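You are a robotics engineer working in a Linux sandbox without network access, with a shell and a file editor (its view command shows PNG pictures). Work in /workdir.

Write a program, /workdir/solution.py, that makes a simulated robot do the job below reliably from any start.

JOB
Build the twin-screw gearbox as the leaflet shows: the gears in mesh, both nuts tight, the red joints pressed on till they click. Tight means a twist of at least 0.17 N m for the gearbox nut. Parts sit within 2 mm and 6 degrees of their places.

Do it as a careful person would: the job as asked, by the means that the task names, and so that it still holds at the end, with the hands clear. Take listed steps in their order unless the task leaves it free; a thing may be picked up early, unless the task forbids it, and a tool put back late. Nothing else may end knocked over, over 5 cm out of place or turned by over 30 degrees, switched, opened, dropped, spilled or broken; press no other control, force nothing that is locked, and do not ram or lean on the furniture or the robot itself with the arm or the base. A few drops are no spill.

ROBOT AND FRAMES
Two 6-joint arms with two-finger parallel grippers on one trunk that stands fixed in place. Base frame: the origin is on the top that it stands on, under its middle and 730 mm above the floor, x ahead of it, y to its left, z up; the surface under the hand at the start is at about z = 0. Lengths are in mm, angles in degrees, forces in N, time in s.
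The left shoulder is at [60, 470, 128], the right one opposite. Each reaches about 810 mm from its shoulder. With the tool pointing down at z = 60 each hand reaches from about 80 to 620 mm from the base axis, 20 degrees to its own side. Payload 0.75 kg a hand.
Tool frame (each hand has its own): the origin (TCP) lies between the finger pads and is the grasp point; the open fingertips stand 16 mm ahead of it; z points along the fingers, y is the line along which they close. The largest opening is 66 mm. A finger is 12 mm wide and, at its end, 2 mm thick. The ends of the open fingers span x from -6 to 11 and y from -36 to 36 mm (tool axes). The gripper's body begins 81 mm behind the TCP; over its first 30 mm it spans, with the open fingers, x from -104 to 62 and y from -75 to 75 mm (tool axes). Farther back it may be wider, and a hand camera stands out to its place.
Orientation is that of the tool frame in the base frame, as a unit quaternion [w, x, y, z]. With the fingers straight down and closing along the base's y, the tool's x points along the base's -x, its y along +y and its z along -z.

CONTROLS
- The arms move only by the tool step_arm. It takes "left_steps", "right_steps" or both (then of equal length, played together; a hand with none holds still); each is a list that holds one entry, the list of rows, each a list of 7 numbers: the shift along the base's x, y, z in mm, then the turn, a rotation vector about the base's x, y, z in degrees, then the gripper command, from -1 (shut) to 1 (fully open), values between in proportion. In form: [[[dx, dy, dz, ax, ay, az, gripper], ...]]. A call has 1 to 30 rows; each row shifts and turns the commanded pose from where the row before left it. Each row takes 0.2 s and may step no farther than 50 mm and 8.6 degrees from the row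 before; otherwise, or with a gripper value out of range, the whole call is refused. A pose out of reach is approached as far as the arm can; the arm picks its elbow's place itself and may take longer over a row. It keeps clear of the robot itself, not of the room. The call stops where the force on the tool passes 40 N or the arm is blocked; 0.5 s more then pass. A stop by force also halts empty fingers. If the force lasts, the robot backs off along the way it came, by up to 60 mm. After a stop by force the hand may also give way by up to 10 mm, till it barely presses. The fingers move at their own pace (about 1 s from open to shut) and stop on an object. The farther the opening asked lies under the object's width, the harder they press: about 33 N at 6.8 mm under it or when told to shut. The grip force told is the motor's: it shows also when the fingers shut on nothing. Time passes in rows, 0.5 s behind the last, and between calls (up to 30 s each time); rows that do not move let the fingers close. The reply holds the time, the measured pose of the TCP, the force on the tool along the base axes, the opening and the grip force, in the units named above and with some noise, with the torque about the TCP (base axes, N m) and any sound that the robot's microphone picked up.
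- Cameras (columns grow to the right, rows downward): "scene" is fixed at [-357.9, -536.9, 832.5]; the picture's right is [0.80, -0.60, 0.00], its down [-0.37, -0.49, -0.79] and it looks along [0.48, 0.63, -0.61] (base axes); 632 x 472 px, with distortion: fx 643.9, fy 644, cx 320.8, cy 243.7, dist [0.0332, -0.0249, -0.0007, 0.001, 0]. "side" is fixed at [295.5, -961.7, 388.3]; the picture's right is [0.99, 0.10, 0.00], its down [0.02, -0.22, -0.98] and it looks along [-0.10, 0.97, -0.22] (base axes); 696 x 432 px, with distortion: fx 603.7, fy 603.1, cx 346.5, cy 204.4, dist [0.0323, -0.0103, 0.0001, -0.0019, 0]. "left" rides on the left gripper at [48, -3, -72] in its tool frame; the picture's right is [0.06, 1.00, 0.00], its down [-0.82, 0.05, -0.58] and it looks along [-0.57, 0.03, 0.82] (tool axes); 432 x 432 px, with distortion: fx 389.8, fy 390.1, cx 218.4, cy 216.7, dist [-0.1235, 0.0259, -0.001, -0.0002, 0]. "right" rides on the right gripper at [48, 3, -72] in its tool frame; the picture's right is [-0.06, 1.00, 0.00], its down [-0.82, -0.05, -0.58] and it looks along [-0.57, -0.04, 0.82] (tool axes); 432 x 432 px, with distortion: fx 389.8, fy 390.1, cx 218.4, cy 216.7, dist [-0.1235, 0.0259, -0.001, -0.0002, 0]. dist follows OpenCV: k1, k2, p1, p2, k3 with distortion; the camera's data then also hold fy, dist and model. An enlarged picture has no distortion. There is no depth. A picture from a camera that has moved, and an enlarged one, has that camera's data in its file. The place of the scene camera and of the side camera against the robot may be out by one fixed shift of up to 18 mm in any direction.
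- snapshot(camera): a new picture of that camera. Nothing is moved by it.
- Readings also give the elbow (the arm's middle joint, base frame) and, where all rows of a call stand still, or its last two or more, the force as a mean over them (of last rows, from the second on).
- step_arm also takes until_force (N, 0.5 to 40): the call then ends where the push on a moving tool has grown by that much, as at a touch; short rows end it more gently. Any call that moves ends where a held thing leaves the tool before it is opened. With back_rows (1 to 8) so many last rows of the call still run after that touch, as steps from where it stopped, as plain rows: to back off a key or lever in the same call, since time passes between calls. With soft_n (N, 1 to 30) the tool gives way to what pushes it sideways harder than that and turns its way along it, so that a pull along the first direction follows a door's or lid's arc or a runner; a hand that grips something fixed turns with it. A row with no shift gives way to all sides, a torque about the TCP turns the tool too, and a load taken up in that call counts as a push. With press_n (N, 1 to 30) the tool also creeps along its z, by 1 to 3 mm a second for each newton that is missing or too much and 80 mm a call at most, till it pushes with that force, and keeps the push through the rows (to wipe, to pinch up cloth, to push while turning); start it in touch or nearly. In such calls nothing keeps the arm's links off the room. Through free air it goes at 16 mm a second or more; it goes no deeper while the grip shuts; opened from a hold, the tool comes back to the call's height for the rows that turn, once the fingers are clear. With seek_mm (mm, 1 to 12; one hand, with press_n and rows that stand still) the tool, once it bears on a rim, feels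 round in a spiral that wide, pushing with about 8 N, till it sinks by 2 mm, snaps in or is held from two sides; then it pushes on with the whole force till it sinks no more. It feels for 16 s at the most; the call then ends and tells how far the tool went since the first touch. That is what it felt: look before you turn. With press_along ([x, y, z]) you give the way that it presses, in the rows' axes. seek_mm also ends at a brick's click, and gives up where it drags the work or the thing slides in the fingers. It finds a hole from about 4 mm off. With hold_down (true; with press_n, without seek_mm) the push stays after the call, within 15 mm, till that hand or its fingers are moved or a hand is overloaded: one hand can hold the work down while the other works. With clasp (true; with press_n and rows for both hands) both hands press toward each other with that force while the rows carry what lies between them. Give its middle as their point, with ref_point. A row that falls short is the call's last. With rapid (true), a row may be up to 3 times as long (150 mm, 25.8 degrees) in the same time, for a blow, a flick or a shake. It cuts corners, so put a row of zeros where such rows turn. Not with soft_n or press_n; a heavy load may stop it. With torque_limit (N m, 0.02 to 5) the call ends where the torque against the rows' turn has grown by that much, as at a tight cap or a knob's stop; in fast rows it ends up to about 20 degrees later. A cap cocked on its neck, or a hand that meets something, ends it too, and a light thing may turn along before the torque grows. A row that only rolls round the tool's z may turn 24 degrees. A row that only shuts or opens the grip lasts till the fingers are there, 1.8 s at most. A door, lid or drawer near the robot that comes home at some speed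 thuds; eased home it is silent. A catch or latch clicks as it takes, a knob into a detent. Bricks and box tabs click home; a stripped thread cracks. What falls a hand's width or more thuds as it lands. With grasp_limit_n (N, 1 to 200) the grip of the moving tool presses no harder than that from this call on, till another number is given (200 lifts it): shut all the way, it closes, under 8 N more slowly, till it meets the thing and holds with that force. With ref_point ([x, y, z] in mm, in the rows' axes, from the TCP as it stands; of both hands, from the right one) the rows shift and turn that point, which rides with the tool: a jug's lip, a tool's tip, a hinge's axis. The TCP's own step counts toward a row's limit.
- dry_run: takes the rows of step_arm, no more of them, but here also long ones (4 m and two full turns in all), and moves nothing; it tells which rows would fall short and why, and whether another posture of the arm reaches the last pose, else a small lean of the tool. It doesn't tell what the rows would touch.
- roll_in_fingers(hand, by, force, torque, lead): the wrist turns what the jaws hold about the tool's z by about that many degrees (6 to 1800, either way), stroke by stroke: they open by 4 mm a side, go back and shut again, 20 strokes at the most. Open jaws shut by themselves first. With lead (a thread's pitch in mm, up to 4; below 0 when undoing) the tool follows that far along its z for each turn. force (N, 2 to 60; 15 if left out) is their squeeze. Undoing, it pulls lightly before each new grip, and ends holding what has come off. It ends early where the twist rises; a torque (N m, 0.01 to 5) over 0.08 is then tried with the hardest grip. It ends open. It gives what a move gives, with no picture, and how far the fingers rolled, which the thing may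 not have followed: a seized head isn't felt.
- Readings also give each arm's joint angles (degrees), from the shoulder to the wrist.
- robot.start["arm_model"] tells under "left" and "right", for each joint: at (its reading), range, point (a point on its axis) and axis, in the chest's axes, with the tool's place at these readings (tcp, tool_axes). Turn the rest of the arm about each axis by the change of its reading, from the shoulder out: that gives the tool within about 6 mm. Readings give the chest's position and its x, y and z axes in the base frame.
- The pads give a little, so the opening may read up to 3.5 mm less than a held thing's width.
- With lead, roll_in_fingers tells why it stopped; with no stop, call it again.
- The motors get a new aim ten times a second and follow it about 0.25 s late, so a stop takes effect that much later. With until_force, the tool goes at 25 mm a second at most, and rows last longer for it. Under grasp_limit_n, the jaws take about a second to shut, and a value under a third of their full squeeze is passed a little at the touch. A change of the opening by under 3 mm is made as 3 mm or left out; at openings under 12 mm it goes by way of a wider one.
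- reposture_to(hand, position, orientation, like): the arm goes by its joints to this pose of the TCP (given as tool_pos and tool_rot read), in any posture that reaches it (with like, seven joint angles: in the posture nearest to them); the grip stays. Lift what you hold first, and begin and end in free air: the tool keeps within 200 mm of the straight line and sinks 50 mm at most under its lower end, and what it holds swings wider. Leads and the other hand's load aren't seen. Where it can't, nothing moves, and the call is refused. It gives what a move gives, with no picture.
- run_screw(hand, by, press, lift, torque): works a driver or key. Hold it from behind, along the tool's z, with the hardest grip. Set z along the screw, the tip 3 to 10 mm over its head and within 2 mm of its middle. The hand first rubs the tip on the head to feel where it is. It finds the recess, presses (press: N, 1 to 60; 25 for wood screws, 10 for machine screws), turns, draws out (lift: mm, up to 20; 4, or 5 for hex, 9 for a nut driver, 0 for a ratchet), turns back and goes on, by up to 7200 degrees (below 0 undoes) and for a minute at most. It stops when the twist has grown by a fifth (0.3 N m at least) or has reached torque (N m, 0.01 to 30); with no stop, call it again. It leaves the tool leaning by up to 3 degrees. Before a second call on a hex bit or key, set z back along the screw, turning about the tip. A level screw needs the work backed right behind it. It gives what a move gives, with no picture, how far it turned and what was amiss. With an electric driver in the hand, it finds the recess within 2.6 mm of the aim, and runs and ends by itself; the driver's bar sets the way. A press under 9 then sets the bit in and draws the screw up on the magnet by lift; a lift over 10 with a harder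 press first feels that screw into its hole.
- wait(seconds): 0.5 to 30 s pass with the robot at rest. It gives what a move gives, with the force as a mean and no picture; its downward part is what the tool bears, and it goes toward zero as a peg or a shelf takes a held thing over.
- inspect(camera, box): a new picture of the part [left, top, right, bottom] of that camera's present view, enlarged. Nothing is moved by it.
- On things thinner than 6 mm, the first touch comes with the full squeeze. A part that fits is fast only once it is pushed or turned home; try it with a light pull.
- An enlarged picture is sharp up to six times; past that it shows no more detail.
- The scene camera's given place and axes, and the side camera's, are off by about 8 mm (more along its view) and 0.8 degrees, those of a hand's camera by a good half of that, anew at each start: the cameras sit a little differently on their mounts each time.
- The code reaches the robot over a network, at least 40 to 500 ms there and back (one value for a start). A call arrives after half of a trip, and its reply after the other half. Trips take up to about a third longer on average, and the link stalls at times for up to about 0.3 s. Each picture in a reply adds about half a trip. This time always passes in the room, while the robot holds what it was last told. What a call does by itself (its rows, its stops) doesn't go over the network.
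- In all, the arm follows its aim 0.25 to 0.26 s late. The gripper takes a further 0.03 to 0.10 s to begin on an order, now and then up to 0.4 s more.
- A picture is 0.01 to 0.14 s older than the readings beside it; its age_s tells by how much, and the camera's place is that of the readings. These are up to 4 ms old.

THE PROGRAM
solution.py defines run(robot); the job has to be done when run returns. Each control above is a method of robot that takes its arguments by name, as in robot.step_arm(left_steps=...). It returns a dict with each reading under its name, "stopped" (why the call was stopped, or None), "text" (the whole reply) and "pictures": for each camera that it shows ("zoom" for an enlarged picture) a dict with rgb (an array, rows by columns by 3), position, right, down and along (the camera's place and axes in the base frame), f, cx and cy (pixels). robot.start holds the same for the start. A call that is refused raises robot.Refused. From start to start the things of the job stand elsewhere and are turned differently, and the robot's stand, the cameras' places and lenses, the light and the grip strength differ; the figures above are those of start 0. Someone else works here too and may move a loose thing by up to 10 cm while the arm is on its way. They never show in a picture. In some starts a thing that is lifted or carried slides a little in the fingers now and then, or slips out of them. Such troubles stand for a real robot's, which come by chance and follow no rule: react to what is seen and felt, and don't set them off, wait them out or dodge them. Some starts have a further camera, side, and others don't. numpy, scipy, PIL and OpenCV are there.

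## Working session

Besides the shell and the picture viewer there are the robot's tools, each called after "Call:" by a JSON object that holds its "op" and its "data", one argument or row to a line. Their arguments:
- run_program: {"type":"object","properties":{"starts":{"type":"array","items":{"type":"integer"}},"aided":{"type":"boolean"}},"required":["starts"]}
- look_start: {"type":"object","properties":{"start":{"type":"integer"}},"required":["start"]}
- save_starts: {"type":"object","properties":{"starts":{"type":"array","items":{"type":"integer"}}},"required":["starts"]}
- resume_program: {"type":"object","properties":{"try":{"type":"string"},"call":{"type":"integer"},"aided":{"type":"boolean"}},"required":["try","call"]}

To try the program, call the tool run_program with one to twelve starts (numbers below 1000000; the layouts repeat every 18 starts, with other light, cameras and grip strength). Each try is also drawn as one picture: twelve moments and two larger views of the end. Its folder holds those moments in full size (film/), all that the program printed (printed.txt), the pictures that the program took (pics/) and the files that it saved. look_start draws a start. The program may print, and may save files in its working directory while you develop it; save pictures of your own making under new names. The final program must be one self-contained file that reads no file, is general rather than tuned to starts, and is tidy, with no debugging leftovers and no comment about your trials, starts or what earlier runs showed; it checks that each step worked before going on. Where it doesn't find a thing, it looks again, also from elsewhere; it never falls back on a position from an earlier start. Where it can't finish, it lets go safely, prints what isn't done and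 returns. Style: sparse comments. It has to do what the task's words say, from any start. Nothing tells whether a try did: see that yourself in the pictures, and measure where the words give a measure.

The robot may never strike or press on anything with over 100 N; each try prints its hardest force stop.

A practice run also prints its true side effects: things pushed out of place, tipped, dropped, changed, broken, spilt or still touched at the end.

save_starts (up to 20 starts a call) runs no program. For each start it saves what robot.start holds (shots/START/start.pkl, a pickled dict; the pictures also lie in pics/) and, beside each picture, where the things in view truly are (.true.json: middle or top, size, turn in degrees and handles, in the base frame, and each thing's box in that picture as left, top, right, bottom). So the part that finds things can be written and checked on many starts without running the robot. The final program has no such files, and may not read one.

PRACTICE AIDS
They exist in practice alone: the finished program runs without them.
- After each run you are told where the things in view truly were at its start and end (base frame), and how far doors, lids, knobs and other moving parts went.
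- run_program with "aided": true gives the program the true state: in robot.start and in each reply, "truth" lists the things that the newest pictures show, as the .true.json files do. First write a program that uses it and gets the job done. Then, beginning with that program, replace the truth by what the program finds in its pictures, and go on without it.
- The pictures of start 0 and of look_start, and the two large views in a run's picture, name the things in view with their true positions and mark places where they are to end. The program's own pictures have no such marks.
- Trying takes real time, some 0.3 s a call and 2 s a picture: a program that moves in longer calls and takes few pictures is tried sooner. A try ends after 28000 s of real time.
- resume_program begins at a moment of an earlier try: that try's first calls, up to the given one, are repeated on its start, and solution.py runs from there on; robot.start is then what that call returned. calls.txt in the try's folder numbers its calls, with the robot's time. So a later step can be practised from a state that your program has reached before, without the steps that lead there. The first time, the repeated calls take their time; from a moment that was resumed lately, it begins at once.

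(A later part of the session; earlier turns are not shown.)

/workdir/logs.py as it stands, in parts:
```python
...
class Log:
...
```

```bash
cd /workdir; cat src/i_build.py
```

```text
# ---------------------------------------------------------------- building

# seat: the part's pose on the base; gates: the heights over it at which the part meets a pin or a hole
Step = namedtuple('Step', 'kind seat gates')
THREAD, PITCH = 6.1, 1.0    # a nut slides down its stud to this height, where its thread takes
TWIST = 0.25    # N m
WRIST, STROKE = np.eye(6)[5], 155    # the last joint turns a nut between this angle and its negative
STOPS = {NUT: THREAD, JOINT: 5.0}    # how high these stand over their seats before they are screwed or pressed
Seating = namedtuple('Seating', 'cost posture seat arm lean hold')


class Absent(Failed):
    """The part is not at its seat."""


def leaflet():
    def pair(kind, y, z, *gates):
        return [Step(kind, shift(0, side * y, z), gates) for side in (-1, 1)]
    return [*pair(BUSH, HOLES, 67, 7), *pair(LARGE_GEAR, HOLES, 68, 14), *pair(SMALL_GEAR, PINS, 82, 17, 10.5),
            *pair(SLEEVE, STUDS, PLATE, 48.2), Step(BAR, shift(0, 0, 102) @ turn(Z, 90), (20.3,)),
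            *pair(NUT, STUDS, 110, 12.2), *pair(BUSH, HOLES, 103, 29, 7), *pair(JOINT, HOLES, 120, 12)]


def hover_height(step):
    return step.gates[0] + 14 + 10 * (step.kind is BAR)


def mesh(kind, T):
    """The way a gear's teeth stand, as a complex number that is the same for all four gears when they mesh."""
    side = np.sign(T[1, 3])
    sense = side if kind is SMALL_GEAR else -side
    return side * np.exp(2j * np.pi * sense * heading(T[:3, 0]) / kind.period), sense


class Site:
    """Work at one seat, by the base's pose as the hand's camera last showed it."""

    def __init__(self, builder, arm, step, seat, hold):
        self.builder, self.scene, self.arm, self.hold = builder, builder.scene, arm, hold
        self.kind, self.gates, self.seat, self.base = step.kind, step.gates, seat, builder.scene.base
        self.hover, self.sighted = hover_height(step), False

    def part_at(self, height):
        return self.base @ shift(0, 0, height) @ self.seat

    def tool_at(self, height):
        return self.part_at(height) @ inv(self.hold)

    @property
    def error(self):
        """How far the part, where the fingers have it, is from its seat."""
        return difference(inv(self.base) @ self.arm.tool @ self.hold, self.seat)

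    def sight_base(self, views, part):
        place = self.part_at(0)[:3, 3]
        modes = spread(0.6, 0.12) if self.sighted else self.arm.doubt(place)
        seen = fit(views, self.scene.assembly(self.base), modes, [Body(self.kind.shape, part)], place, tries=12)
        say('  base', seen.score, seen.count, difference(seen.motion @ self.base @ self.seat, self.base @ self.seat))
        if seen.score > 0.42 and seen.count > 60:
            self.base, self.sighted = seen.motion @ self.base, True
        elif not self.sighted:
            raise Failed('the base does not show')

    def measure(self, *heights):
        """The part's pose near one of these heights over its seat, as a picture shows it."""
        around = np.r_[outline_box(self.part_at(0), self.kind, 22), outline_box(self.part_at(max(heights)), self.kind, 8)]
        views = [self.arm.look(around)] + ([] if self.sighted else [self.arm.look()])
        self.sight_base(views, self.part_at(heights[0]))
        best = 0, None
        for height in heights:
            if best[0] < 0.6:
                modes = spread((0.4, 0.4, 2), (1, 1, 0.5)) if height < 8 else spread((1, 1, 3), (4, 4, 0.5))
                found = fit_part(views[:1], self.kind, self.part_at(height), modes, self.scene.assembly(self.base))
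                say('  measured', height, found[0], difference(found[1], self.part_at(0)))
                best = max(best, found, key=lambda f: f[0])
        if best[0] < 0.4:
            raise Absent(f'the {self.kind.name} does not show at its place')
        return best[1]

    def height(self, T):
        return apply(inv(self.part_at(0)) @ T, np.zeros(3))[2]


class Insertion(Site):
    """Takes a held part down to its seat and leaves it there."""

    def __init__(self, builder, arm, step, seat, hold):
        super().__init__(builder, arm, step, seat, hold)
        self.part = arm.load or Part(step.kind, np.zeros(3), 1)
        self.stop, self.slack = STOPS.get(step.kind, 0), 3.5 if step.kind is JOINT else 1.8

    def sight(self):
        """Looks at the held part and the base together."""
        arm, part, mouth = self.arm, self.part, self.part_at(self.gates[0])[:3, 3]
        views = [arm.look()] if self.kind is BAR or not self.sighted else []
        if self.kind is not BAR:
            views.append(arm.look(np.r_[outline_box(arm.tool @ part.hold, self.kind, 4), mouth + box_corners((-20,) * 3, (20, 20, 0))]))
        self.builder.check_hold(arm, views[-1], self.scene.assembly(self.base))
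        slid, self.hold = difference(part.hold, self.hold), part.hold
        say('  hold', slid)
        if norm(slid[:3]) > 4 or norm(slid[3:5]) > 6:
            raise Failed(f'the {self.kind.name} slid in the fingers')
        self.sight_base(views, arm.tool @ part.hold)
        if self.kind in GEARS:
            self.match_teeth(views)

    def match_teeth(self, views):
        """Turns the seat so that the gear's teeth fall between those of the gears that are in place."""
        wanted, others = 0, [Body(self.kind.shape, self.arm.tool @ self.hold)] + self.scene.assembly(self.base)
        for kind, T in self.scene.mounted:
            if kind in GEARS:
                score, seen = fit_part(views, kind, self.base @ T, spread(0.25, 0), others)
                say('  teeth', kind.name, score, difference(seen, self.base @ T))
                if score > 0.35:
                    T[:3, :3] = turn(Z, heading((inv(self.base) @ seen)[:3, 0]))[:3, :3]
                wanted += mesh(kind, T)[0] / (T[1, 3] - self.seat[1, 3]) ** 2
        own, sense = mesh(self.kind, self.seat)
        self.seat = self.seat @ turn(Z, sense * np.angle(wanted / own) / (2 * np.pi) * self.kind.period)

    def line_up(self):
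        self.arm.move_to(self.tool_at(self.hover - 7))
        self.sight()
        self.arm.move_to(self.tool_at(self.gates[0] + 2.5), (0.7, 2.5), 6)
        say('  line', self.error - (0, 0, self.gates[0], 0, 0, 0))

    def seek(self):
        self.arm.step([np.zeros(6)] * 2, press_n=6, seek_mm=3, press_along=[0, 0, -1])
        say('  seek', self.error, self.arm.force, self.arm.reply['stopped'])

    def lower(self):
        """Returns whether the part has gone past all its gates."""
        for gate in self.gates:
            if self.error[2] > gate - 3:
                self.arm.push_to(self.tool_at(gate - 5))
                say('  gate', gate, self.error, self.arm.force)
            if self.error[2] > gate - 2.5:
                self.seek()
            if self.error[2] > gate - 2.5 or not self.builder.holding(self.arm):
                return False
            self.base = shift(*apply(pose(self.base[:3, :3]), self.error[:3] * (1, 1, 0))) @ self.base
        for beyond in (2, 3):
            if self.error[2] > self.stop + 1:
                self.arm.push_to(self.tool_at(self.stop - beyond))
                say('  seat', self.error, self.arm.force, self.arm.width)
        return True

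    def settled(self):
        """Returns whether the free part is down; where it has stuck on its way, the fingers take it again."""
        T = self.measure(*dict.fromkeys((self.stop, 0, self.stop + 4, *self.gates)))
        if self.height(T) < self.stop + self.slack:
            if self.kind in GEARS:
                self.seat = self.seat @ turn(Z, heading((inv(self.part_at(0)) @ T)[:3, 0]))
            return True
        target = shift(apply(T, self.kind.middle) - apply(self.part_at(0), self.kind.middle)) @ self.tool_at(0)
        self.arm.move_to(target, (1.5, 1.5))
        self.arm.set_opening(0)
        self.arm.load, self.part.hold = self.part, self.hold
        self.arm.move_to(self.tool_at(self.hover))
        return False

    def run(self):
        if not self.arm.load and self.settled():
            return self.seat
        self.sight()
        for _ in range(3):
            self.line_up()
            through = self.lower()
            self.sight()
            say('  seen', self.error)
            if through and self.error[2] < min(self.stop + self.slack + 1.2, self.gates[-1] - 3):
                self.builder.let_go(self.arm)
                if self.settled():
                    return self.seat
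            else:
                self.arm.move_to(self.tool_at(self.hover))
        raise Failed(f'the {self.kind.name} does not go in')


class Tightening(Site):
    """Runs a nut down its stud with the wrist, stroke by stroke, and tightens it."""

    def twist(self):
        return -np.array(self.arm.reply[self.arm.name + '_ft_torque']) @ self.arm.tool[:3, 2]

    def grip(self, height, pad):
        """Winds the wrist back and shuts the fingers so that the nut lies at x = pad between them."""
        arm = self.arm
        self.hold = shift(pad - self.hold[0, 3], 0, 0) @ self.hold
        arm.follow([np.r_[arm.q[:5], -STROKE * arm.sense]])
        self.seat = self.seat @ turn(Z, heading((inv(self.part_at(0)) @ arm.tool @ self.hold)[:3, 0]))
        if norm(self.error[:2]) > 0.8 or abs(self.error[2] - height + 0.7) > 1.2:
            arm.move_to(self.tool_at(height - 0.7), (0.8, 1.2), 6)
        arm.set_opening(0)
        say('  grip', self.error - (0, 0, height, 0, 0, 0), arm.width, arm.reply[arm.name + '_finger_force'])
        if not self.gripping():
            raise Failed('the fingers missed the nut')

    def gripping(self):
        return -4 < self.arm.width - NUT.width < 2 and norm(self.error[:2]) < 3

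    def release(self):
        self.arm.relax()
        self.arm.set_opening(NUT.width + 11)

    def roll(self, angle, pace, limit, sink=0):
        """Turns the wrist alone, following the thread; returns whether the twist grew by the limit."""
        arm = self.arm
        rates = joint_twists(*arm.linkage.chain(arm.command))
        goal = arm.command + np.linalg.solve(rates, [0, 0, -angle / 360 * PITCH - sink, 0, 0, 0]) + arm.sense * WRIST * angle
        stopped = arm.send(list(np.linspace(arm.command, goal, int(angle / pace) + 2)[1:]), torque_limit=limit)
        if stopped and 'torque' not in stopped:
            raise Failed(f'the {arm.name} arm was stopped: {stopped}')
        return bool(stopped)

    def run_down(self, height, sink):
        """One stroke, slow near the seat; returns the nut's new height and whether it resists."""
        arm, resists = self.arm, False
        self.grip(max(height, 0), -arm.errors[18])
        while arm.roll < STROKE - 10 and self.gripping() and not resists:
            before, free = arm.roll, (height - 0.6) / PITCH * 360
            resists = self.roll(min(STROKE - before, max(free, 78)), 6.9 if free > 78 else 3, 0.15, sink) or self.twist() > 0.15
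            height, sink = height - (arm.roll - before) / 360 * PITCH, 0
            say('  rolled', height, arm.roll, self.error[:3], arm.force, self.twist(), arm.width)
        self.release()
        return height, resists

    def cinch(self, height, limit=TWIST):
        """Turns the nut on a little, held in the pads' middle; returns whether it stood the full twist."""
        self.grip(max(height, 0), PAD)
        stood = self.roll(45, 3, limit)
        say('  cinch', limit, stood, self.arm.roll + STROKE, self.twist(), self.error[:3], self.arm.force, self.arm.width)
        self.release()
        return stood

    def run(self):
        height = self.height(self.measure(THREAD, 3, 0))
        height, stood = THREAD if height > THREAD - 1.5 else height - 0.5, 0
        for stroke in range(14):
            height, resists = self.run_down(height, 2.0 * (stroke == 0))
            stood = resists and sum(self.cinch(height, limit) for limit in (0.2, 0.25, 0.3, 0.35, 0.25))
            if stood > 1:
                break
        self.arm.move_to(shift(0, 0, 24) @ self.arm.tool)
        if self.height(self.measure(0, 3, THREAD)) > 1.8 or stood < 2:
            raise Failed('the nut is not tight')


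class Pressing(Site):
    """Presses a joint home with the shut fingertips."""

    def run(self):
        arm = self.arm
        height = self.height(self.measure(STOPS[JOINT], 0, 9))
        arm.set_opening(0)
        arm.move_to(self.tool_at(height + 4), (1, 2))
        for force in (15, 22, 30):
            arm.step([np.zeros(6)] * 8, press_n=force, press_along=[0, 0, -1])
            say('  press', force, self.error, arm.force)
            if self.error[2] < 1.5 and any(sound in other.heard for sound in ('snap', 'click') for other in self.builder.arms):
                break
        arm.move_to(self.tool_at(self.hover))
        arm.set_opening(30)
        if self.height(self.measure(0, STOPS[JOINT])) > 1.3:
            raise Failed('the joint is not home')


class Builder(Handler):
    def __init__(self, robot):
        super().__init__(robot)
        self.clue = None    # where the part that is wanted was last seen
        self.visited = False    # whether it has been over its seat, and may be there

    def best_seating(self, arm, step, hold, width):
        choices = []
        for spin in spins(step.kind):
            seat = step.seat @ turn(Z, spin)
            T = self.scene.base @ seat @ inv(hold)
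            inward = T[:3, 0] @ self.scene.base[:3, 1] * np.sign(seat[1, 3])
            choices.append((1 + tilt_of(T) / 6 - inward + (arm is self.right), T, seat))
        return self.best_posture(arm, choices, 6, hover_height(step), width=width, loaded=False)

    def seatings(self, step, holds, width):
        """For each arm and each of the holds that reach the seat a Seating, the cheapest first."""
        found = [Seating(*best, arm, lean, hold) for arm in self.arms for lean, hold in holds(arm)
                 for best in [self.best_seating(arm, step, hold, width)] if best]
        if not found:
            raise Failed(f'no hand reaches the place of the {step.kind.name}')
        return sorted(found, key=lambda seating: seating.cost)

    def ways_in(self, step):
        leans = [0] if step.kind is NUT else [0, 10, -10, 20, -20, 30, -30, 45, -45]
        return self.seatings(step, lambda arm: [(lean, nominal_hold(arm, step.kind, lean)) for lean in leans], step.kind.width + 10)

    def plan(self, part, ways, detour):
        """The best grasp, and whether it leads straight to the seat or to another place on the table."""
        least, plan = np.inf, None
        for way in ways:
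            grasp = self.best_grasp(way.arm, part, way.lean, least - way.cost)
            if grasp:
                least, plan = way.cost + grasp.cost, (grasp, True)
        cost, taker = ways[0].cost + detour, ways[0].arm
        for lean, arm in itertools.product(sorted(range(-135, 136, 15), key=abs), self.arms):
            grasp = self.best_grasp(arm, part, lean, least - cost)
            rest = grasp and self.best_rest(arm, taker, part, grasp.hold, least - cost - grasp.cost)
            if rest:
                least, plan = cost + grasp.cost + rest.cost, (grasp, False)
        if not plan:
            raise Failed(f'the {part.kind.name} cannot be grasped')
        say(part.kind.name, part.place, part.pose[:3, 2], plan[0].arm.name, 'direct' if plan[1] else 'MOVE', least, plan[0].cost, 'lean', wrap(heading(plan[0].hold[[2, 0], 2]) - 180), plan[0].posture)
        return plan

    def work_at(self, step, way, width, work):
        """Takes an empty hand over a seat at which a part stands."""
        self.scene.pending = [Body(step.kind.toothless, self.scene.base @ shift(0, 0, step.gates[0]) @ way.seat)]
        way.arm.grip = opening_command(width)
        self.go(way.arm, way.posture)
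        self.scene.pending = []
        return work(self, way.arm, step, way.seat, way.hold).run()

    def mount(self, step):
        """Gets a part into a hand, by way of a better place on the table if need be, and puts it in."""
        ways, direct = self.ways_in(step), len(self.mishaps) % 2 == 1
        if self.visited and not self.working.load:
            with suppress(Absent):
                return self.work_at(step, ways[0], step.kind.width + 12, Insertion)
        self.visited = False
        for moves in range(4):
            if not self.working.load:
                part = self.find(step.kind, ways[0].arm.shoulder * (1, 0.55, 0) + 200 * X if self.clue is None else self.clue)
                self.clue, part.troubles = part.place, part.troubles + 1
                grasp, direct = self.plan(part, ways, 6 + 10 * moves + 6 * (step.kind is JOINT))
                self.pick(part, grasp)
                part.troubles -= 1
            arm, part = self.working, self.working.load
            best = direct and self.best_seating(arm, step, part.hold, step.kind.width + 10)
            if best:
                say(' insert', best.cost, best.posture)
                self.go(arm, best.posture)
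                self.clue, self.visited = None, True
                return Insertion(self, arm, step, best.tag, part.hold).run()
            self.put_down(arm, ways[0].arm)
            self.clue = part.place
        raise Failed(f'the {step.kind.name} cannot be taken the right way up')

    def build(self, step):
        seat = self.mount(step)
        checkpoint(self, 'fin', step)
        if step.kind is NUT:
            self.work_at(step, self.ways_in(step)[0], NUT.width + 11, Tightening)
        if step.kind is JOINT:
            holds = [(lean, shift(PAD, 0, TIP) @ turn(Y, -lean) @ inv(DOWN) @ shift(0, 0, -JOINT.height)) for lean in (0, 10, -10, 20, -20)]
            self.work_at(step, self.seatings(step, lambda arm: holds, 30)[0], 30, Pressing)
        self.scene.mounted.append((step.kind, seat))
        self.clue, self.visited, self.left.heard, self.right.heard = None, False, '', ''

    def recover(self):
        """Gets the hand free after a failure, and looks for what it may have lost."""
        arm, self.scene.pending = self.working, []
        arm.relax()
        lost = arm.load and not self.holding(arm)
        place = arm.tool[:3, 3] * (1, 1, 0)
        if lost:
            arm.load = None
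        if not arm.load and arm.width < 30:
            arm.set_opening(arm.width + 11)
        for rise in (60, 40, 20):
            if place @ place > 0 and arm.tool[2, 3] < 190 and arm.joints_for(shift(0, 0, rise) @ arm.tool, arm.q) is not None:
                arm.move_to(shift(0, 0, rise) @ arm.tool)
                break
        if lost:
            self.clue = place
            self.look_at(place, 330)

    def persist(self, action, *arguments):
        self.mishaps = []
        while True:
            try:
                if self.mishaps:
                    self.recover()
                return action(*arguments)
            except Failed as failure:
                self.mishaps.append(self.working.tool)
                if len(self.mishaps) > 7:
                    raise
                say('FAILED', failure)
                print(f'Trying again: {failure}.')

    def finish(self):
        """Sets down what a hand still holds, and takes the hands away."""
        with suppress(Failed):
            if self.working.load:
                self.put_down(self.working, self.working)
        for arm in sorted(self.arms, key=lambda arm: arm is not self.working):
            if arm.load:
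                arm.set_opening(arm.width + 11)
            arm.load, self.working = None, arm
            self.park(arm)


def run(robot):
    builder, steps = Builder(robot), leaflet()
    try:
        builder.persist(builder.survey)
        while steps:
            checkpoint(builder, 15 - len(steps))
            builder.persist(builder.build, steps[0])
            steps.pop(0)
    except Failed as failure:
        print(f'Given up: {failure}. Not done: {", ".join(step.kind.name for step in steps)}.')
    try:
        builder.persist(builder.finish)
    except Failed as failure:
        print(f'The hands are not taken away: {failure}.')
```

```bash
cd /workdir; ls runs | tail -15; cat logs.py; cat t_text.py; cat ck.sh; cat dev.py; cat lint.py | head -50
```

```text
022_start1
022_start10
022_start16
023_start1
023_start11
023_start12
023_start13
023_start2
023_start3
023_start4
023_start5
023_start6
023_start7
023_start8
023_start9
from dev import *
SH={'base':BASE,**{k.name+'-':k.toothless for k in KINDS},**{k.name:k.shape for k in KINDS}}
class Log:
    def __init__(s,run):
        s.d=pickle.load(open(glob.glob(f'/workdir/runs/{run}/log.pkl')[0],'rb'));s.fits=s.d['fits'];s.moves=s.d['moves'];s.c={}
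    def view(s,n):
        if n not in s.c:
            p=s.d['pics'][n];s.c[n]=View(dict(rgb=cv2.imdecode(p['jpg'],1),f=p['f'],cx=p['c'][0],cy=p['c'][1]),p['camera'],[Body(f,T) for f,T in zip(FINGERS.values(),p['fingers'])]);s.c[n].n=n
        return s.c[n]
    def bodies(s,bs): return [Body(SH[n],T) for n,T in bs if n in SH]
    def call(s,f): return s.d['pics'][f['views'][0]]['call']
    def draw(s,f,scale=1,k=0,im=None,col=(255,0,255)):
        return overlay(s.view(f['views'][k]),s.bodies(f['bodies']),s.bodies(f['others']),scale,'' if im else '%d %s %s %.2f n%d'%(s.d['pics'][f['views'][k]]['call'],f['who'][:22],f['bodies'][0][0],f['score'],f['count']),col,im)
    def best(s,test=lambda f:True):
        b={}
        for f in s.fits:
            key=(tuple(f['views']),f['bodies'][0][0])
            if test(f) and (key not in b or f['score']>b[key]['score']): b[key]=f
        return list(b.values())
    def calls(s,lo,hi,scale=1):
        ims={}
        for f in s.best():
            for k,n in enumerate(f['views']):
                if lo<=s.d['pics'][n]['call']<=hi:
                    ims[n]=s.draw(f,scale,k,ims.get(n),(0,255,255) if n in ims else (255,0,255))
        return [ims[n] for n in sorted(ims)]
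def sheet(ims,cols=4,out='/tmp/m.png',scale=1):
    ims=[np.array(i) for i in ims];h=max(i.shape[0] for i in ims);w=max(i.shape[1] for i in ims)
    ims=[np.pad(i,((0,h-i.shape[0]),(0,w-i.shape[1]),(0,0))) for i in ims]
    cols=min(cols,len(ims))
    while len(ims)%cols: ims.append(ims[0]*0)
    M=Image.fromarray(np.vstack([np.hstack(ims[i:i+cols]) for i in range(0,len(ims),cols)]))
    (M if scale==1 else M.resize((int(M.width*scale),int(M.height*scale)),Image.LANCZOS)).save(out)
if __name__=='__main__':
    a=sys.argv;sheet(Log(a[1]).calls(int(a[2]),int(a[3])),int(a[4]) if len(a)>4 else 4,scale=float(a[5]) if len(a)>5 else 1)
import pickle,sys,glob
d=pickle.load(open(glob.glob(f'runs/{sys.argv[1]}/log.pkl')[0],'rb'))
for c,n,k,t in d['texts']:
    if int(sys.argv[2])<=c<=int(sys.argv[3]):
        keep=[l for l in t.split('\n') if not l.startswith(('right_','chest','left_elbow','left_tool_rot'))]
        print(c,n,k,' | '.join(keep))
#!/bin/sh
# ck.sh RUN NAME : append a checkpoint to solution.py
f=$(ls runs/$1/ck_$2.pkl | head -1); echo $f
echo "BLOB='$(base64 -w0 $f)'" >> solution.py; wc -c solution.py
import glob,pickle,os,sys,json,__main__
for _f in sorted(glob.glob('/workdir/src/*.py')): exec(compile(open(_f).read(),_f,'exec'))
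from PIL import Image
from mont import mont
np.set_printoptions(precision=2,suppress=True,linewidth=200)
def cam_pose(p):
    l,_,r=np.linalg.svd(np.c_[p['right'],p['down'],p['along']]);return pose(l@r,p['position'])
def tool_pose(r,h):
    w,x,y,z=r[h+'_tool_rot'];return pose(Rotation.from_quat([x,y,z,w]).as_matrix(),r[h+'_tool_pos'])
def undist(p,k=.92):
    if 'dist' not in p: return p
    K=np.array([[p['f'],0,p['cx']],[0,p['fy'],p['cy']],[0,0,1]]);N=np.array([[p['f']*k,0,p['cx']],[0,p['f']*k,p['cy']],[0,0,1]])
    m=cv2.initUndistortRectifyMap(K,p['dist'],None,N,p['rgb'].shape[1::-1],cv2.CV_32FC1)
    q={a:b for a,b in p.items() if a!='dist'};q['f']=p['f']*k;q['rgb']=cv2.remap(p['rgb'],*m,cv2.INTER_CUBIC,borderMode=cv2.BORDER_REPLICATE);return q
def overlay(v,bodies,others=(),s=1,text='',col=(255,0,255),im=None):
    im=cv2.resize(v.rgb,None,fx=s,fy=s,interpolation=cv2.INTER_CUBIC) if im is None else np.array(im)
    if bodies:
        P,_=v.outline(bodies,others)
        for u in ((v.project(P)+.5)*s-.5).round().astype(int): im[u[1],u[0]]=col
    if text: cv2.putText(im,text,(3,12),cv2.FONT_HERSHEY_SIMPLEX,.4,(255,255,0),1)
    return Image.fromarray(im)
def refine(make,p0,sd,cases,iters=6,sig=(3,2,1.4,1,1,.7)):
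    Shape.frozen={}
    """cases: dicts views, T, modes, arg, others. make(p,arg)->list of Body in frame T. Joint LS of shape params and poses."""
    keys=list(sd);p=dict(p0);k=len(keys)
    for c in cases: c.setdefault('a',np.zeros(c['modes'].shape[1]))
    for s in sig:
        A=np.diag([1/sd[q]**2 for q in keys]);b=np.array([(p0[q]-p[q])/sd[q]**2 for q in keys]);keep=[];sc=[]
        for c in cases:
            T=moved(c['T'],c['modes']@c['a']);m=c['modes'].shape[1];H=np.zeros((k+m,k+m));g=np.zeros(k+m)
            B=lambda p:[Body(sh,T@t) for sh,t in make(p,c.get('arg'))]
            for v in c['views']:
                P,Tn=v.outline(B(p),c.get('others',()))
                if len(P)<5: continue
                u,n,rate=v.linearise(P,Tn,T[:3,3]);off,w=v.match(u,n,s);sc.append(w.mean())
                cols=[]
                for q in keys:
                    e=sd[q]*.01;al=np.vstack([np.c_[apply(t,x[0]),x[1]@t[:3,:3].T] for sh,t in B({**p,q:p[q]+e}) for x in [sh.edges(apply(inv(t),v.camera[:3,3]),v.f/4)]])
                    d,i=cKDTree(np.c_[al[:,:3],al[:,3:]*3]).query(np.c_[P,Tn*3]);x=((v.project(al[i,:3])-u)*n).sum(1);cols.append(x/e*(abs(x)<1.5))
                J=np.c_[np.array(cols).T,np.einsum('ni,nij->nj',n,rate)@c['modes']]
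                H+=(J.T*w)@J/(4*s*s);g+=(J.T*w)@off/(4*s*s)
            Hm=np.linalg.inv(H[k:,k:]+np.eye(m));gm=g[k:]-c['a']
            A+=H[:k,:k]-H[:k,k:]@Hm@H[k:,:k];b+=g[:k]-H[:k,k:]@Hm@gm;keep.append((Hm,gm,H[k:,:k]))
        d=np.linalg.solve(A,b)
        for q,x in zip(keys,d): p[q]+=x
        for c,(Hm,gm,C) in zip(cases,keep): c['a']=c['a']+Hm@(gm-C@d)
    for c in cases: c['fit']=moved(c['T'],c['modes']@c['a'])
    print({q:'%.3f+-%.3f'%(p[q],e) for q,e in zip(keys,np.sqrt(np.diag(np.linalg.inv(A))))},'score %.2f'%np.mean(sc))
    return p
for _n in ("View","Body","Shape"): globals()[_n].__module__="dev"
def say(*a): print(*[round(float(x),2) if isinstance(x,(float,np.floating)) else x for x in a])
def checkpoint(*a): pass
def load_ck(pat):
    import io,zlib
    class U(pickle.Unpickler):
        def persistent_load(s,p): return None if p=='robot' else globals()[p[1:]] if p[0]=='C' else {k.name:k for k in KINDS}[p[1:]]
    return U(io.BytesIO(zlib.decompress(open(sorted(glob.glob('/workdir/runs/'+pat))[0],'rb').read()))).load()[0]
import ast,builtins,symtable,sys,re
src=open(sys.argv[1] if len(sys.argv)>1 else 'solution.py').read();top=symtable.symtable(src,'s','exec')
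G={s.get_name() for s in top.get_symbols() if s.is_assigned() or s.is_imported() or s.is_namespace()}|set(dir(builtins));used=set()
def walk(t):
    for s in t.get_symbols():
        if s.is_global() and s.is_referenced():
            used.add(s.get_name())
            if s.get_name() not in G: print('undefined',s.get_name(),'in',t.get_name())
        elif t.get_type()=='function' and s.is_local() and not s.is_referenced() and not s.is_free() and s.get_name() not in('_','self') and not any(s.get_name() in [x.get_name() for x in c.get_symbols()] for c in t.get_children()): print('unused local',s.get_name(),'in',t.get_name())
    for c in t.get_children(): walk(c)
walk(top)
print('unused globals',sorted(G-set(dir(builtins))-used))
T=ast.parse(src);defs={n.name for c in ast.walk(T) if isinstance(c,ast.ClassDef) for n in c.body if isinstance(n,ast.FunctionDef)}
st={n.attr for n in ast.walk(T) if isinstance(n,ast.Attribute) and isinstance(n.ctx,ast.Store)};ld={n.attr for n in ast.walk(T) if isinstance(n,ast.Attribute) and isinstance(n.ctx,ast.Load)}
print('unused attrs',sorted((defs|st)-ld))
own={n.attr for n in ast.walk(T) if isinstance(n,ast.Attribute) and isinstance(n.value,ast.Name) and n.value.id in('self','arm','part','kind','builder','scene','step','way','grasp')}
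print('unknown attrs',sorted(own-defs-st))
```

```bash
cd /workdir; for d in runs/023*; do echo "== $d"; grep -n "FAILED\|  ! step_arm [a-z]" $d/say.txt | grep -v "torque" | head -40; done
```

```text
== runs/023_start1
20:[82] FAILED the bush is not where it was
110:[213]    ! step_arm stopped in row 2 (left hand): it sank and bears again, or is held from two sides; the commanded pose is now the measured one {}
126:[223]    ! step_arm stopped in row 2 (left hand): it sank and bears again, or is held from two sides; the commanded pose is now the measured one {}
135:[227] FAILED the small gear does not go in
232:[345]    ! step_arm stopped in row 2 (left hand): it sank and bears again, or is held from two sides; the commanded pose is now the measured one {}
317:[551]    ! step_arm stopped in row 2 (left hand): it sank and bears again, or is held from two sides; the commanded pose is now the measured one {}
379:[717]    ! step_arm stopped in row 2 (left hand): it sank and bears again, or is held from two sides; the commanded pose is now the measured one {}
388:[734] FAILED the fingers do not get down to the bush
401:[756]    ! step_arm stopped in row 2 (left hand): it sank and bears again, or is held from two sides; the commanded pose is now the measured one {}
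445:[828]    ! step_arm stopped in row 2 (right hand): it sank and bears again, or is held from two sides; the commanded pose is now the measured one {'heard': 'snap'}
== runs/023_start11
3:[52] FAILED the bush is not where it was
38:[120]    ! step_arm stopped in row 2 (left hand): it sank and bears again, or is held from two sides; the commanded pose is now the measured one {}
98:[205]    ! step_arm stopped in row 2 (left hand): it sank and bears again, or is held from two sides; the commanded pose is now the measured one {}
181:[318] FAILED the base does not show
327:[661]    ! step_arm stopped in row 2 (left hand): it sank and bears again, or is held from two sides; the commanded pose is now the measured one {}
383:[752] FAILED the joint does not show at its place
398:[770] FAILED the joint does not show at its place
409:[789] FAILED the joint does not show at its place
431:[826]    ! step_arm stopped in row 2 (left hand): it sank and bears again, or is held from two sides; the commanded pose is now the measured one {'heard': 'snap'}
== runs/023_start12
71:[166]    ! step_arm stopped in row 2 (left hand): it sank and bears again, or is held from two sides; the commanded pose is now the measured one {}
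94:[191]    ! step_arm stopped in row 2 (left hand): it sank and bears again, or is held from two sides; the commanded pose is now the measured one {}
123:[215]    ! step_arm stopped in row 2 (left hand): it sank and bears again, or is held from two sides; the commanded pose is now the measured one {}
199:[323]    ! step_arm stopped in row 2 (right hand): it sank and bears again, or is held from two sides; the commanded pose is now the measured one {}
265:[509]    ! step_arm stopped in row 2 (left hand): it sank and bears again, or is held from two sides; the commanded pose is now the measured one {}
375:[740]    ! step_arm stopped in row 2 (left hand): it sank and bears again, or is held from two sides; the commanded pose is now the measured one {'heard': 'snap'}
390:[761] FAILED the joint is not where it was
402:[790]    ! step_arm stopped in row 2 (right hand): it sank and bears again, or is held from two sides; the commanded pose is now the measured one {}
== runs/023_start13
115:[185]    ! step_arm stopped in row 2 (left hand): it sank and bears again, or is held from two sides; the commanded pose is now the measured one {}
120:[188] FAILED the small gear slid in the fingers
134:[200]    ! step_arm stopped in row 2 (left hand): it sank and bears again, or is held from two sides; the commanded pose is now the measured one {}
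339:[631]    ! step_arm stopped in row 2 (left hand): it sank and bears again, or is held from two sides; the commanded pose is now the measured one {}
387:[717]    ! step_arm stopped in row 2 (left hand): it sank and bears again, or is held from two sides; the commanded pose is now the measured one {}
411:[750]    ! step_arm stopped in row 2 (left hand): it sank and bears again, or is held from two sides; the commanded pose is now the measured one {}
== runs/023_start2
3:[56] FAILED the bush is not where it was
6:[71] FAILED the fingers do not get down to the bush
100:[228]    ! step_arm stopped in row 2 (left hand): it sank and bears again, or is held from two sides; the commanded pose is now the measured one {}
197:[345]    ! step_arm stopped in row 5 (left hand): the held thing left the tool; the commanded pose is now the measured one {}
198:[345] FAILED the left arm was stopped: stopped in row 5 (left hand): the held thing left the tool; the commanded pose is now the measured one
211:[379] FAILED the bar is not in the fingers
221:[407]    ! step_arm stopped in row 5 (left hand): the held thing left the tool; the commanded pose is now the measured one {}
222:[407] FAILED the left arm was stopped: stopped in row 5 (left hand): the held thing left the tool; the commanded pose is now the measured one
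225:[429]    ! step_arm stopped in row 3 (left hand): the force on the tool passed its limit at 41 N (the readings are from after the stop); the commanded pose is now the measured one {}
226:[429] FAILED the left arm was stopped: stopped in row 3 (left hand): the force on the tool passed its limit at 41 N (the readings are from after the stop); the commanded pose is now the measured one
229:[444] FAILED the fingers do not get down to the bar
232:[458] FAILED the fingers do not get down to the bar
235:[473] FAILED the fingers do not get down to the bar
238:[485]    ! step_arm stopped in row 3 (left hand): the force on the tool passed its limit at 40 N (the readings are from after the stop); the commanded pose is now the measured one {}
== runs/023_start3
12:[71]    ! step_arm stopped in row 2 (left hand): it sank and bears again, or is held from two sides; the commanded pose is now the measured one {}
30:[96]    ! step_arm stopped in row 2 (left hand): it sank and bears again, or is held from two sides; the commanded pose is now the measured one {}
89:[172]    ! step_arm stopped in row 2 (left hand): it sank and bears again, or is held from two sides; the commanded pose is now the measured one {}
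107:[191] FAILED the small gear slid in the fingers
136:[212] FAILED the sleeve is not where it was
267:[508]    ! step_arm stopped in row 2 (left hand): it sank and bears again, or is held from two sides; the commanded pose is now the measured one {}
353:[699]    ! step_arm stopped in row 2 (left hand): it sank and bears again, or is held from two sides; the commanded pose is now the measured one {}
371:[725]    ! step_arm stopped in row 2 (left hand): it sank and bears again, or is held from two sides; the commanded pose is now the measured one {'heard': 'snap'}
400:[784]    ! step_arm stopped in row 2 (left hand): it sank and bears again, or is held from two sides; the commanded pose is now the measured one {}
405:[787] FAILED the joint slid in the fingers
413:[797]    ! step_arm stopped in row 2 (left hand): it sank and bears again, or is held from two sides; the commanded pose is now the measured one {}
== runs/023_start4
116:[191]    ! step_arm stopped in row 2 (left hand): it sank and bears again, or is held from two sides; the commanded pose is now the measured one {}
314:[602]    ! step_arm stopped in row 2 (right hand): it sank and bears again, or is held from two sides; the commanded pose is now the measured one {}
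323:[618] FAILED the fingers do not get down to the bush
389:[741]    ! step_arm stopped in row 2 (right hand): it sank and bears again, or is held from two sides; the commanded pose is now the measured one {'heard': 'snap'}
392:[742] FAILED the joint slid in the fingers
401:[753]    ! step_arm stopped in row 2 (right hand): it sank and bears again, or is held from two sides; the commanded pose is now the measured one {'heard': 'snap'}
== runs/023_start5
12:[67]    ! step_arm stopped in row 2 (left hand): it sank and bears again, or is held from two sides; the commanded pose is now the measured one {}
47:[118]    ! step_arm stopped in row 2 (left hand): it sank and bears again, or is held from two sides; the commanded pose is now the measured one {}
91:[170]    ! step_arm stopped in row 2 (left hand): it sank and bears again, or is held from two sides; the commanded pose is now the measured one {}
107:[180]    ! step_arm stopped in row 2 (left hand): it sank and bears again, or is held from two sides; the commanded pose is now the measured one {}
139:[207] FAILED the small gear does not show in the fingers
279:[487] FAILED the fingers do not get down to the nut
403:[766]    ! step_arm stopped in row 2 (left hand): it sank and bears again, or is held from two sides; the commanded pose is now the measured one {'heard': 'snap'}
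== runs/023_start6
3:[55] FAILED the bush is not where it was
74:[172]    ! step_arm stopped in row 2 (left hand): it sank and bears again, or is held from two sides; the commanded pose is now the measured one {}
98:[199]    ! step_arm stopped in row 2 (left hand): it sank and bears again, or is held from two sides; the commanded pose is now the measured one {}
168:[273]    ! step_arm stopped in row 2 (left hand): it sank and bears again, or is held from two sides; the commanded pose is now the measured one {}
272:[492] FAILED the nut does not show at its place
278:[548] FAILED no nut was found
279:[605] FAILED no nut was found
280:[660] FAILED no nut was found
281:[722] FAILED no nut was found
282:[777] FAILED no nut was found
283:[833] FAILED no nut was found
== runs/023_start7
12:[70]    ! step_arm stopped in row 2 (left hand): it sank and bears again, or is held from two sides; the commanded pose is now the measured one {}
30:[97]    ! step_arm stopped in row 2 (left hand): it sank and bears again, or is held from two sides; the commanded pose is now the measured one {}
174:[271]    ! step_arm stopped in row 2 (left hand): it sank and bears again, or is held from two sides; the commanded pose is now the measured one {}
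216:[379]    ! step_arm stopped in row 23 (right hand): the force on the tool passed its limit at 46 N (the readings are from after the stop); the commanded pose is now the measured one {}
217:[379] FAILED the right arm was stopped: stopped in row 23 (right hand): the force on the tool passed its limit at 46 N (the readings are from after the stop); the commanded pose is now the measured one
224:[400]    ! step_arm stopped in row 3 (right hand): the force on the tool passed its limit at 51 N (the readings are from after the stop); the commanded pose is now the measured one {}
225:[400] FAILED the right arm was stopped: stopped in row 3 (right hand): the force on the tool passed its limit at 51 N (the readings are from after the stop); the commanded pose is now the measured one
271:[503]    ! step_arm stopped in row 2 (left hand): it sank and bears again, or is held from two sides; the commanded pose is now the measured one {}
396:[761] FAILED the joint does not show at its place
406:[782] FAILED the joint is not home
== runs/023_start8
3:[52] FAILED the bush is not where it was
32:[100]    ! step_arm stopped in row 2 (left hand): it sank and bears again, or is held from two sides; the commanded pose is now the measured one {}
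174:[262]    ! step_arm stopped in row 5 (left hand): the held thing left the tool; the commanded pose is now the measured one {}
175:[262] FAILED the left arm was stopped: stopped in row 5 (left hand): the held thing left the tool; the commanded pose is now the measured one
263:[474]    ! step_arm stopped in row 2 (left hand): it sank and bears again, or is held from two sides; the commanded pose is now the measured one {}
404:[786]    ! step_arm stopped in row 2 (left hand): it sank and bears again, or is held from two sides; the commanded pose is now the measured one {'heard': 'snap'}
416:[802] FAILED the joint is not home
437:[854] FAILED the joint slid in the fingers
445:[866]    ! step_arm stopped in row 2 (right hand): it sank and bears again, or is held from two sides; the commanded pose is now the measured one {'heard': 'snap'}
== runs/023_start9
12:[72]    ! step_arm stopped in row 2 (left hand): it sank and bears again, or is held from two sides; the commanded pose is now the measured one {}
30:[99]    ! step_arm stopped in row 2 (left hand): it sank and bears again, or is held from two sides; the commanded pose is now the measured one {}
75:[157]    ! step_arm stopped in row 12 (left hand): the arm was blocked (upper arm on something outside); the commanded pose is now the measured one {}
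76:[157] FAILED the left arm was stopped: stopped in row 12 (left hand): the arm was blocked (upper arm on something outside); the commanded pose is now the measured one
77:[159]    ! step_arm stopped in row 4 (left hand): the arm was blocked (upper arm on something outside); the commanded pose is now the measured one {}
78:[159] FAILED the left arm was stopped: stopped in row 4 (left hand): the arm was blocked (upper arm on something outside); the commanded pose is now the measured one
79:[161]    ! step_arm stopped in row 4 (left hand): the arm was blocked (upper arm on something outside); the commanded pose is now the measured one {}
80:[161] FAILED the left arm was stopped: stopped in row 4 (left hand): the arm was blocked (upper arm on something outside); the commanded pose is now the measured one
81:[163]    ! step_arm stopped in row 4 (left hand): the arm was blocked (upper arm on something outside); the commanded pose is now the measured one {}
82:[163] FAILED the left arm was stopped: stopped in row 4 (left hand): the arm was blocked (upper arm on something outside); the commanded pose is now the measured one
83:[165]    ! step_arm stopped in row 4 (left hand): the arm was blocked (upper arm on something outside); the commanded pose is now the measured one {}
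84:[165] FAILED the left arm was stopped: stopped in row 4 (left hand): the arm was blocked (upper arm on something outside); the commanded pose is now the measured one
85:[167]    ! step_arm stopped in row 5 (left hand): the arm was blocked (upper arm on something outside); the commanded pose is now the measured one {}
86:[167] FAILED the left arm was stopped: stopped in row 5 (left hand): the arm was blocked (upper arm on something outside); the commanded pose is now the measured one
87:[169]    ! step_arm stopped in row 5 (left hand): the arm was blocked (upper arm on something outside); the commanded pose is now the measured one {}
88:[169] FAILED the left arm was stopped: stopped in row 5 (left hand): the arm was blocked (upper arm on something outside); the commanded pose is now the measured one
89:[171]    ! step_arm stopped in row 6 (left hand): the arm was blocked (upper arm on something outside); the commanded pose is now the measured one {}
```

```bash
cd /workdir; sed -n 255,280p runs/023_start6/say.txt; python3 logs.py 023_start6 478 492 4 0.9
```

```text
[479]  hold [-1.01  0.24 -2.17 -0.24  0.2   0.06] 23.1
[479]  insert 0.06 [ 49.28  15.14  84.31  -0.7   81.65 -48.33]
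[482]   hold [ 0.16 -0.03 -0.25  0.1   0.14  0.15]
[482]   base 0.62 823 [ 0.27 -0.75 -0.06  0.23 -0.04 -0.1 ]
[484]   hold [ 0.   -0.   -0.01 -0.01  0.   -0.09]
[484]   base 0.66 367 [ 0.12 -0.09  0.17  0.08 -0.01  0.06]
[485]   line [ 0.07 -0.44  2.91  0.15 -0.25 -0.19]
[486]   gate 12.2 [ 0.34  0.37 10.21 -0.   -0.08  0.39] [ 0.8 -2.1  4.6]
[487]   seek [-0.06  0.42  4.92 -2.32 -1.07  1.42] [10.6 -8.8  7. ] None
[488]   hold [ 0.48 -0.13 -1.34  1.19  2.32  1.64]
[488]   base 0.6 281 [ 0.03 -0.14  0.39  0.16 -0.02  0.03]
[488]   seen [-0.04  0.71  5.99 -0.11 -0.06 -0.4 ]
[492]   base 0.59 415 [-0.23  0.17 -0.33  0.21  0.02  0.01]
[492]   measured 6.1 0.11 [ 0.21 -0.22  7.68  0.19  0.2  -0.66]
[492]   measured 0 0.07 [-0.12  0.02 -0.23 -0.29 -0.12 -2.87]
[492]   measured 10.1 0.13 [-0.78 -0.65 11.51  3.18 -1.83 -3.63]
[492]   measured 12.2 0.11 [-0.03  0.35  9.65 -0.26  1.62  0.21]
[492] FAILED the nut does not show at its place
[497]   base 0.6 497 [ 0.77 -0.17 -0.39  0.4   0.16 -0.18]
[497]   measured 6.1 0.05 [-0.12 -0.17  4.76 -0.15  0.    0.24]
[497]   measured 0 0.07 [-0.62 -0.52 -1.69  0.06 -0.5   0.58]
[497]   measured 10.1 0.11 [ 0.93 -1.49 14.74 -0.16  2.87 -4.29]
[497]   measured 12.2 0.11 [ 0.86 -1.45 14.85 -0.12  2.95 -4.28]
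[548] FAILED no nut was found
[605] FAILED no nut was found
[660] FAILED no nut was found
```

View /tmp/m.png

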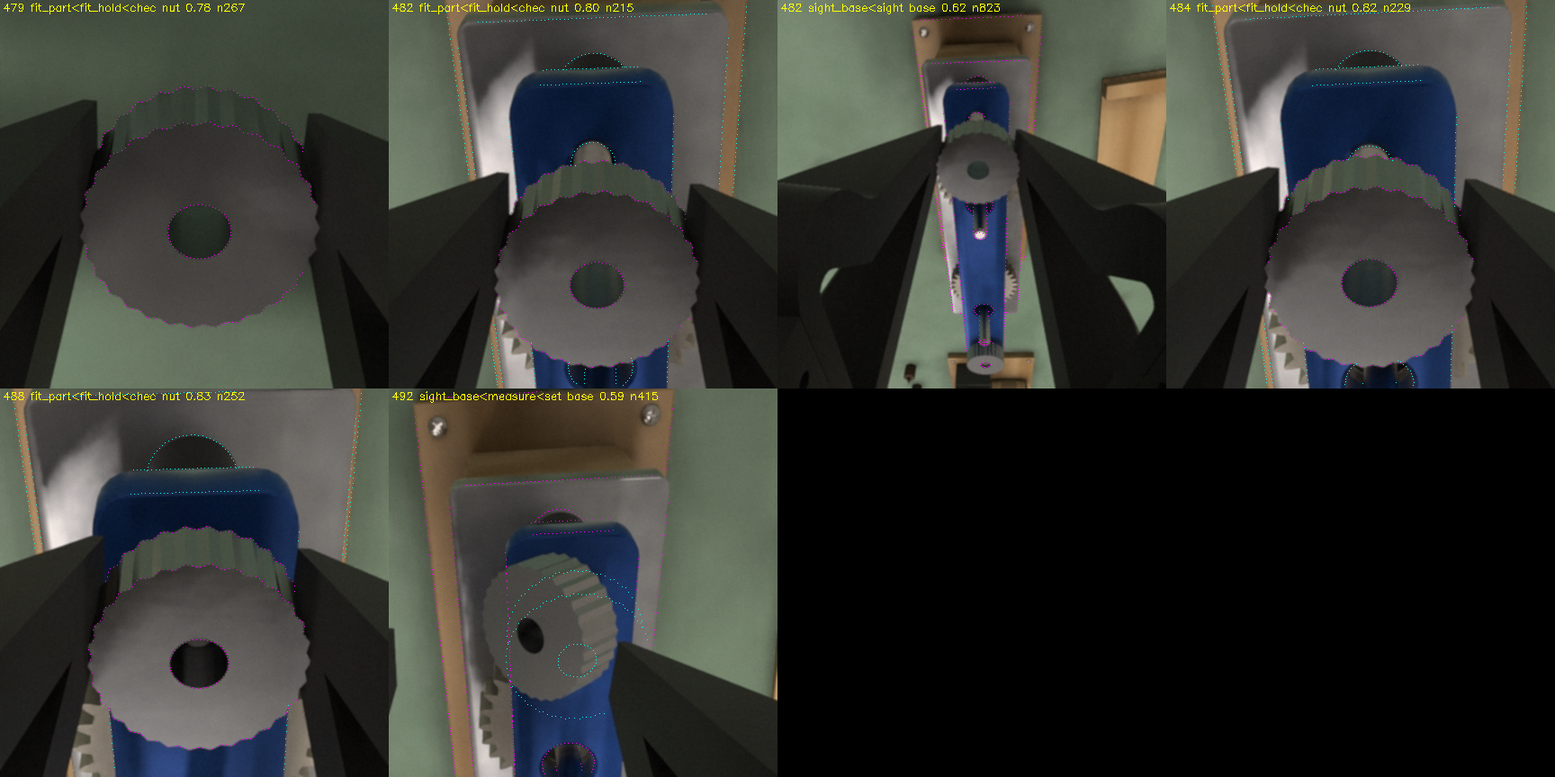

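```bash
cd /workdir; python3 t_text.py 023_start6 484 492 | cut -c1-700; python3 - <<'E'
from logs import *
L=Log('023_start6')
for m in L.moves:
    if 484<=m['call']<=492: print(m['call'],m['who'],'q0',m['q0'],'c0-q0',m['c0']-m['q0'],'cmd-q0',m['commands'][-1]-m['q0'],'q-q0',m['q']-m['q0'],m['force'])
E
```

```text
484 inspect {'camera': 'left', 'box': [129, 57, 309, 238]} 2.33 times; it has an f, cx and cy of its own
485 step_arm {} clock: 1067.1 | left_tool_pos: [341.4, 145.6, 141.9] | left_contact_force: [0.6, -0.2, 2.5] | left_mean force: [0.91, -0.92, 2.94] | left_ft_torque: [0.11, 0.16, -0.02] | left_gripper_width: 23.1 | left_finger_force: 33.1 | left_joint angles: [49.6, 15.8, 0.0, 85.6, -1.2, 79.7, -48.1] | left joints allow a turn about the tool's z of: [120.0, -220.0]
486 step_arm {} clock: 1069.1 | left_tool_pos: [341.7, 146.5, 137.0] | left_contact_force: [0.8, -2.1, 4.6] | left_mean force: [-0.07, -0.61, 11.13] | left_ft_torque: [0.2, 0.11, -0.01] | left_gripper_width: 23.1 | left_finger_force: 32.7 | left_joint angles: [49.4, 15.9, 0.0, 86.3, -0.9, 78.9, -47.8] | left joints allow a turn about the tool's z of: [120.0, -220.0]
487 step_arm {'press_n': 6, 'seek_mm': 3, 'press_along': [0, 0, -1]} clock: 1086.5 | left_tool_pos: [340.9, 147.3, 131.5] | left_contact_force: [10.6, -8.8, 7.0] | left_mean force: [-1.0, 0.35, 8.92] | left_ft_torque: [0.03, 0.05, 0.04] | left_gripper_width: 23.1 | left_finger_force: 32.8 | left_joint angles: [49.0, 14.4, 0.0, 89.7, -0.2, 74.6, -47.4] | left joints allow a turn about the tool's z of: [120.0, -220.0] | the left tool went since the first touch: [-0.3, 0.3, -1.3]
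488 inspect {'camera': 'left', 'box': [135, 69, 308, 242]} 2.44 times; it has an f, cx and cy of its own
489 step_arm {} clock: 1088.7 | left_tool_pos: [340.5, 147.5, 131.7] | left_contact_force: [6.6, -5.5, -4.2] | left_mean force: [8.05, -6.0, -3.8] | left_ft_torque: [-0.21, -0.2, 0.01] | left_gripper_width: 23.1 | left_finger_force: 33.3 | left_joint angles: [49.1, 14.3, 0.0, 89.7, -0.2, 74.7, -47.5] | left joints allow a turn about the tool's z of: [120.0, -220.0]
490 step_arm {} clock: 1089.9 | left_tool_pos: [335.1, 144.6, 131.0] | left_contact_force: [6.8, -6.4, -0.4] | left_mean force: [5.59, -5.81, -1.03] | left_ft_torque: [-0.11, -0.12, 0.02] | left_gripper_width: 35.0 | left_finger_force: 0.5 | left_joint angles: [49.7, 14.3, 0.0, 89.9, 0.2, 74.9, -47.7] | left joints allow a turn about the tool's z of: [120.0, -220.0]
491 step_arm {} clock: 1091.8 | left_tool_pos: [327.5, 145.6, 157.1] | left_contact_force: [0.6, -0.6, -3.8] | left_mean force: [0.36, -0.43, -4.63] | left_ft_torque: [-0.12, -0.21, 0.0] | left_gripper_width: 35.0 | left_finger_force: 0.1 | left_joint angles: [50.5, 12.7, 0.0, 87.0, -0.1, 80.1, -47.4] | left joints allow a turn about the tool's z of: [120.0, -220.0]
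492 inspect {'camera': 'left', 'box': [157, 0, 377, 221]} 1.85 times; it has an f, cx and cy of its own
485 follow<move_to<line_up q0 [ 49.34  15.53  84.82  -0.66  80.74 -48.49] c0-q0 [ 0.15 -0.32 -0.19 -0.18 -0.15  0.18] cmd-q0 [ 0.22 -0.04  0.58 -0.35 -1.13  0.49] q-q0 [ 0.26  0.26  0.71 -0.53 -0.99  0.41] [ 0.6 -0.2  2.5]
486 push_to<lower q0 [ 49.6   15.79  85.53  -1.19  79.76 -48.09] c0-q0 [ 0.13 -0.28 -0.24 -0.11 -0.11  0.12] cmd-q0 [-0.31 -0.01  0.91  0.39 -1.47  0.08] q-q0 [-0.22  0.1   0.8   0.23 -0.91  0.33] [ 0.8 -2.1  4.6]
489 relax<let_go q0 [ 48.98  14.35  89.65  -0.08  74.66 -47.51] c0-q0 [ 0.06 -0.    0.03 -0.09 -0.03  0.23] cmd-q0 [ 0.   -0.86 -0.54 -0.   -0.    0.  ] q-q0 [ 0.08 -0.09  0.12 -0.09 -0.03 -0.08] [ 6.6 -5.5 -4.2]
491 follow<move_to<let_go q0 [ 49.7   14.34  89.78   0.18  74.99 -47.68] c0-q0 [-0.72 -0.85 -0.67 -0.27 -0.33  0.17] cmd-q0 [-0.19 -2.63 -4.26 -0.12  4.71  0.14] q-q0 [ 0.86 -1.64 -2.74 -0.34  5.08  0.2 ] [ 0.6 -0.6 -3.8]
```

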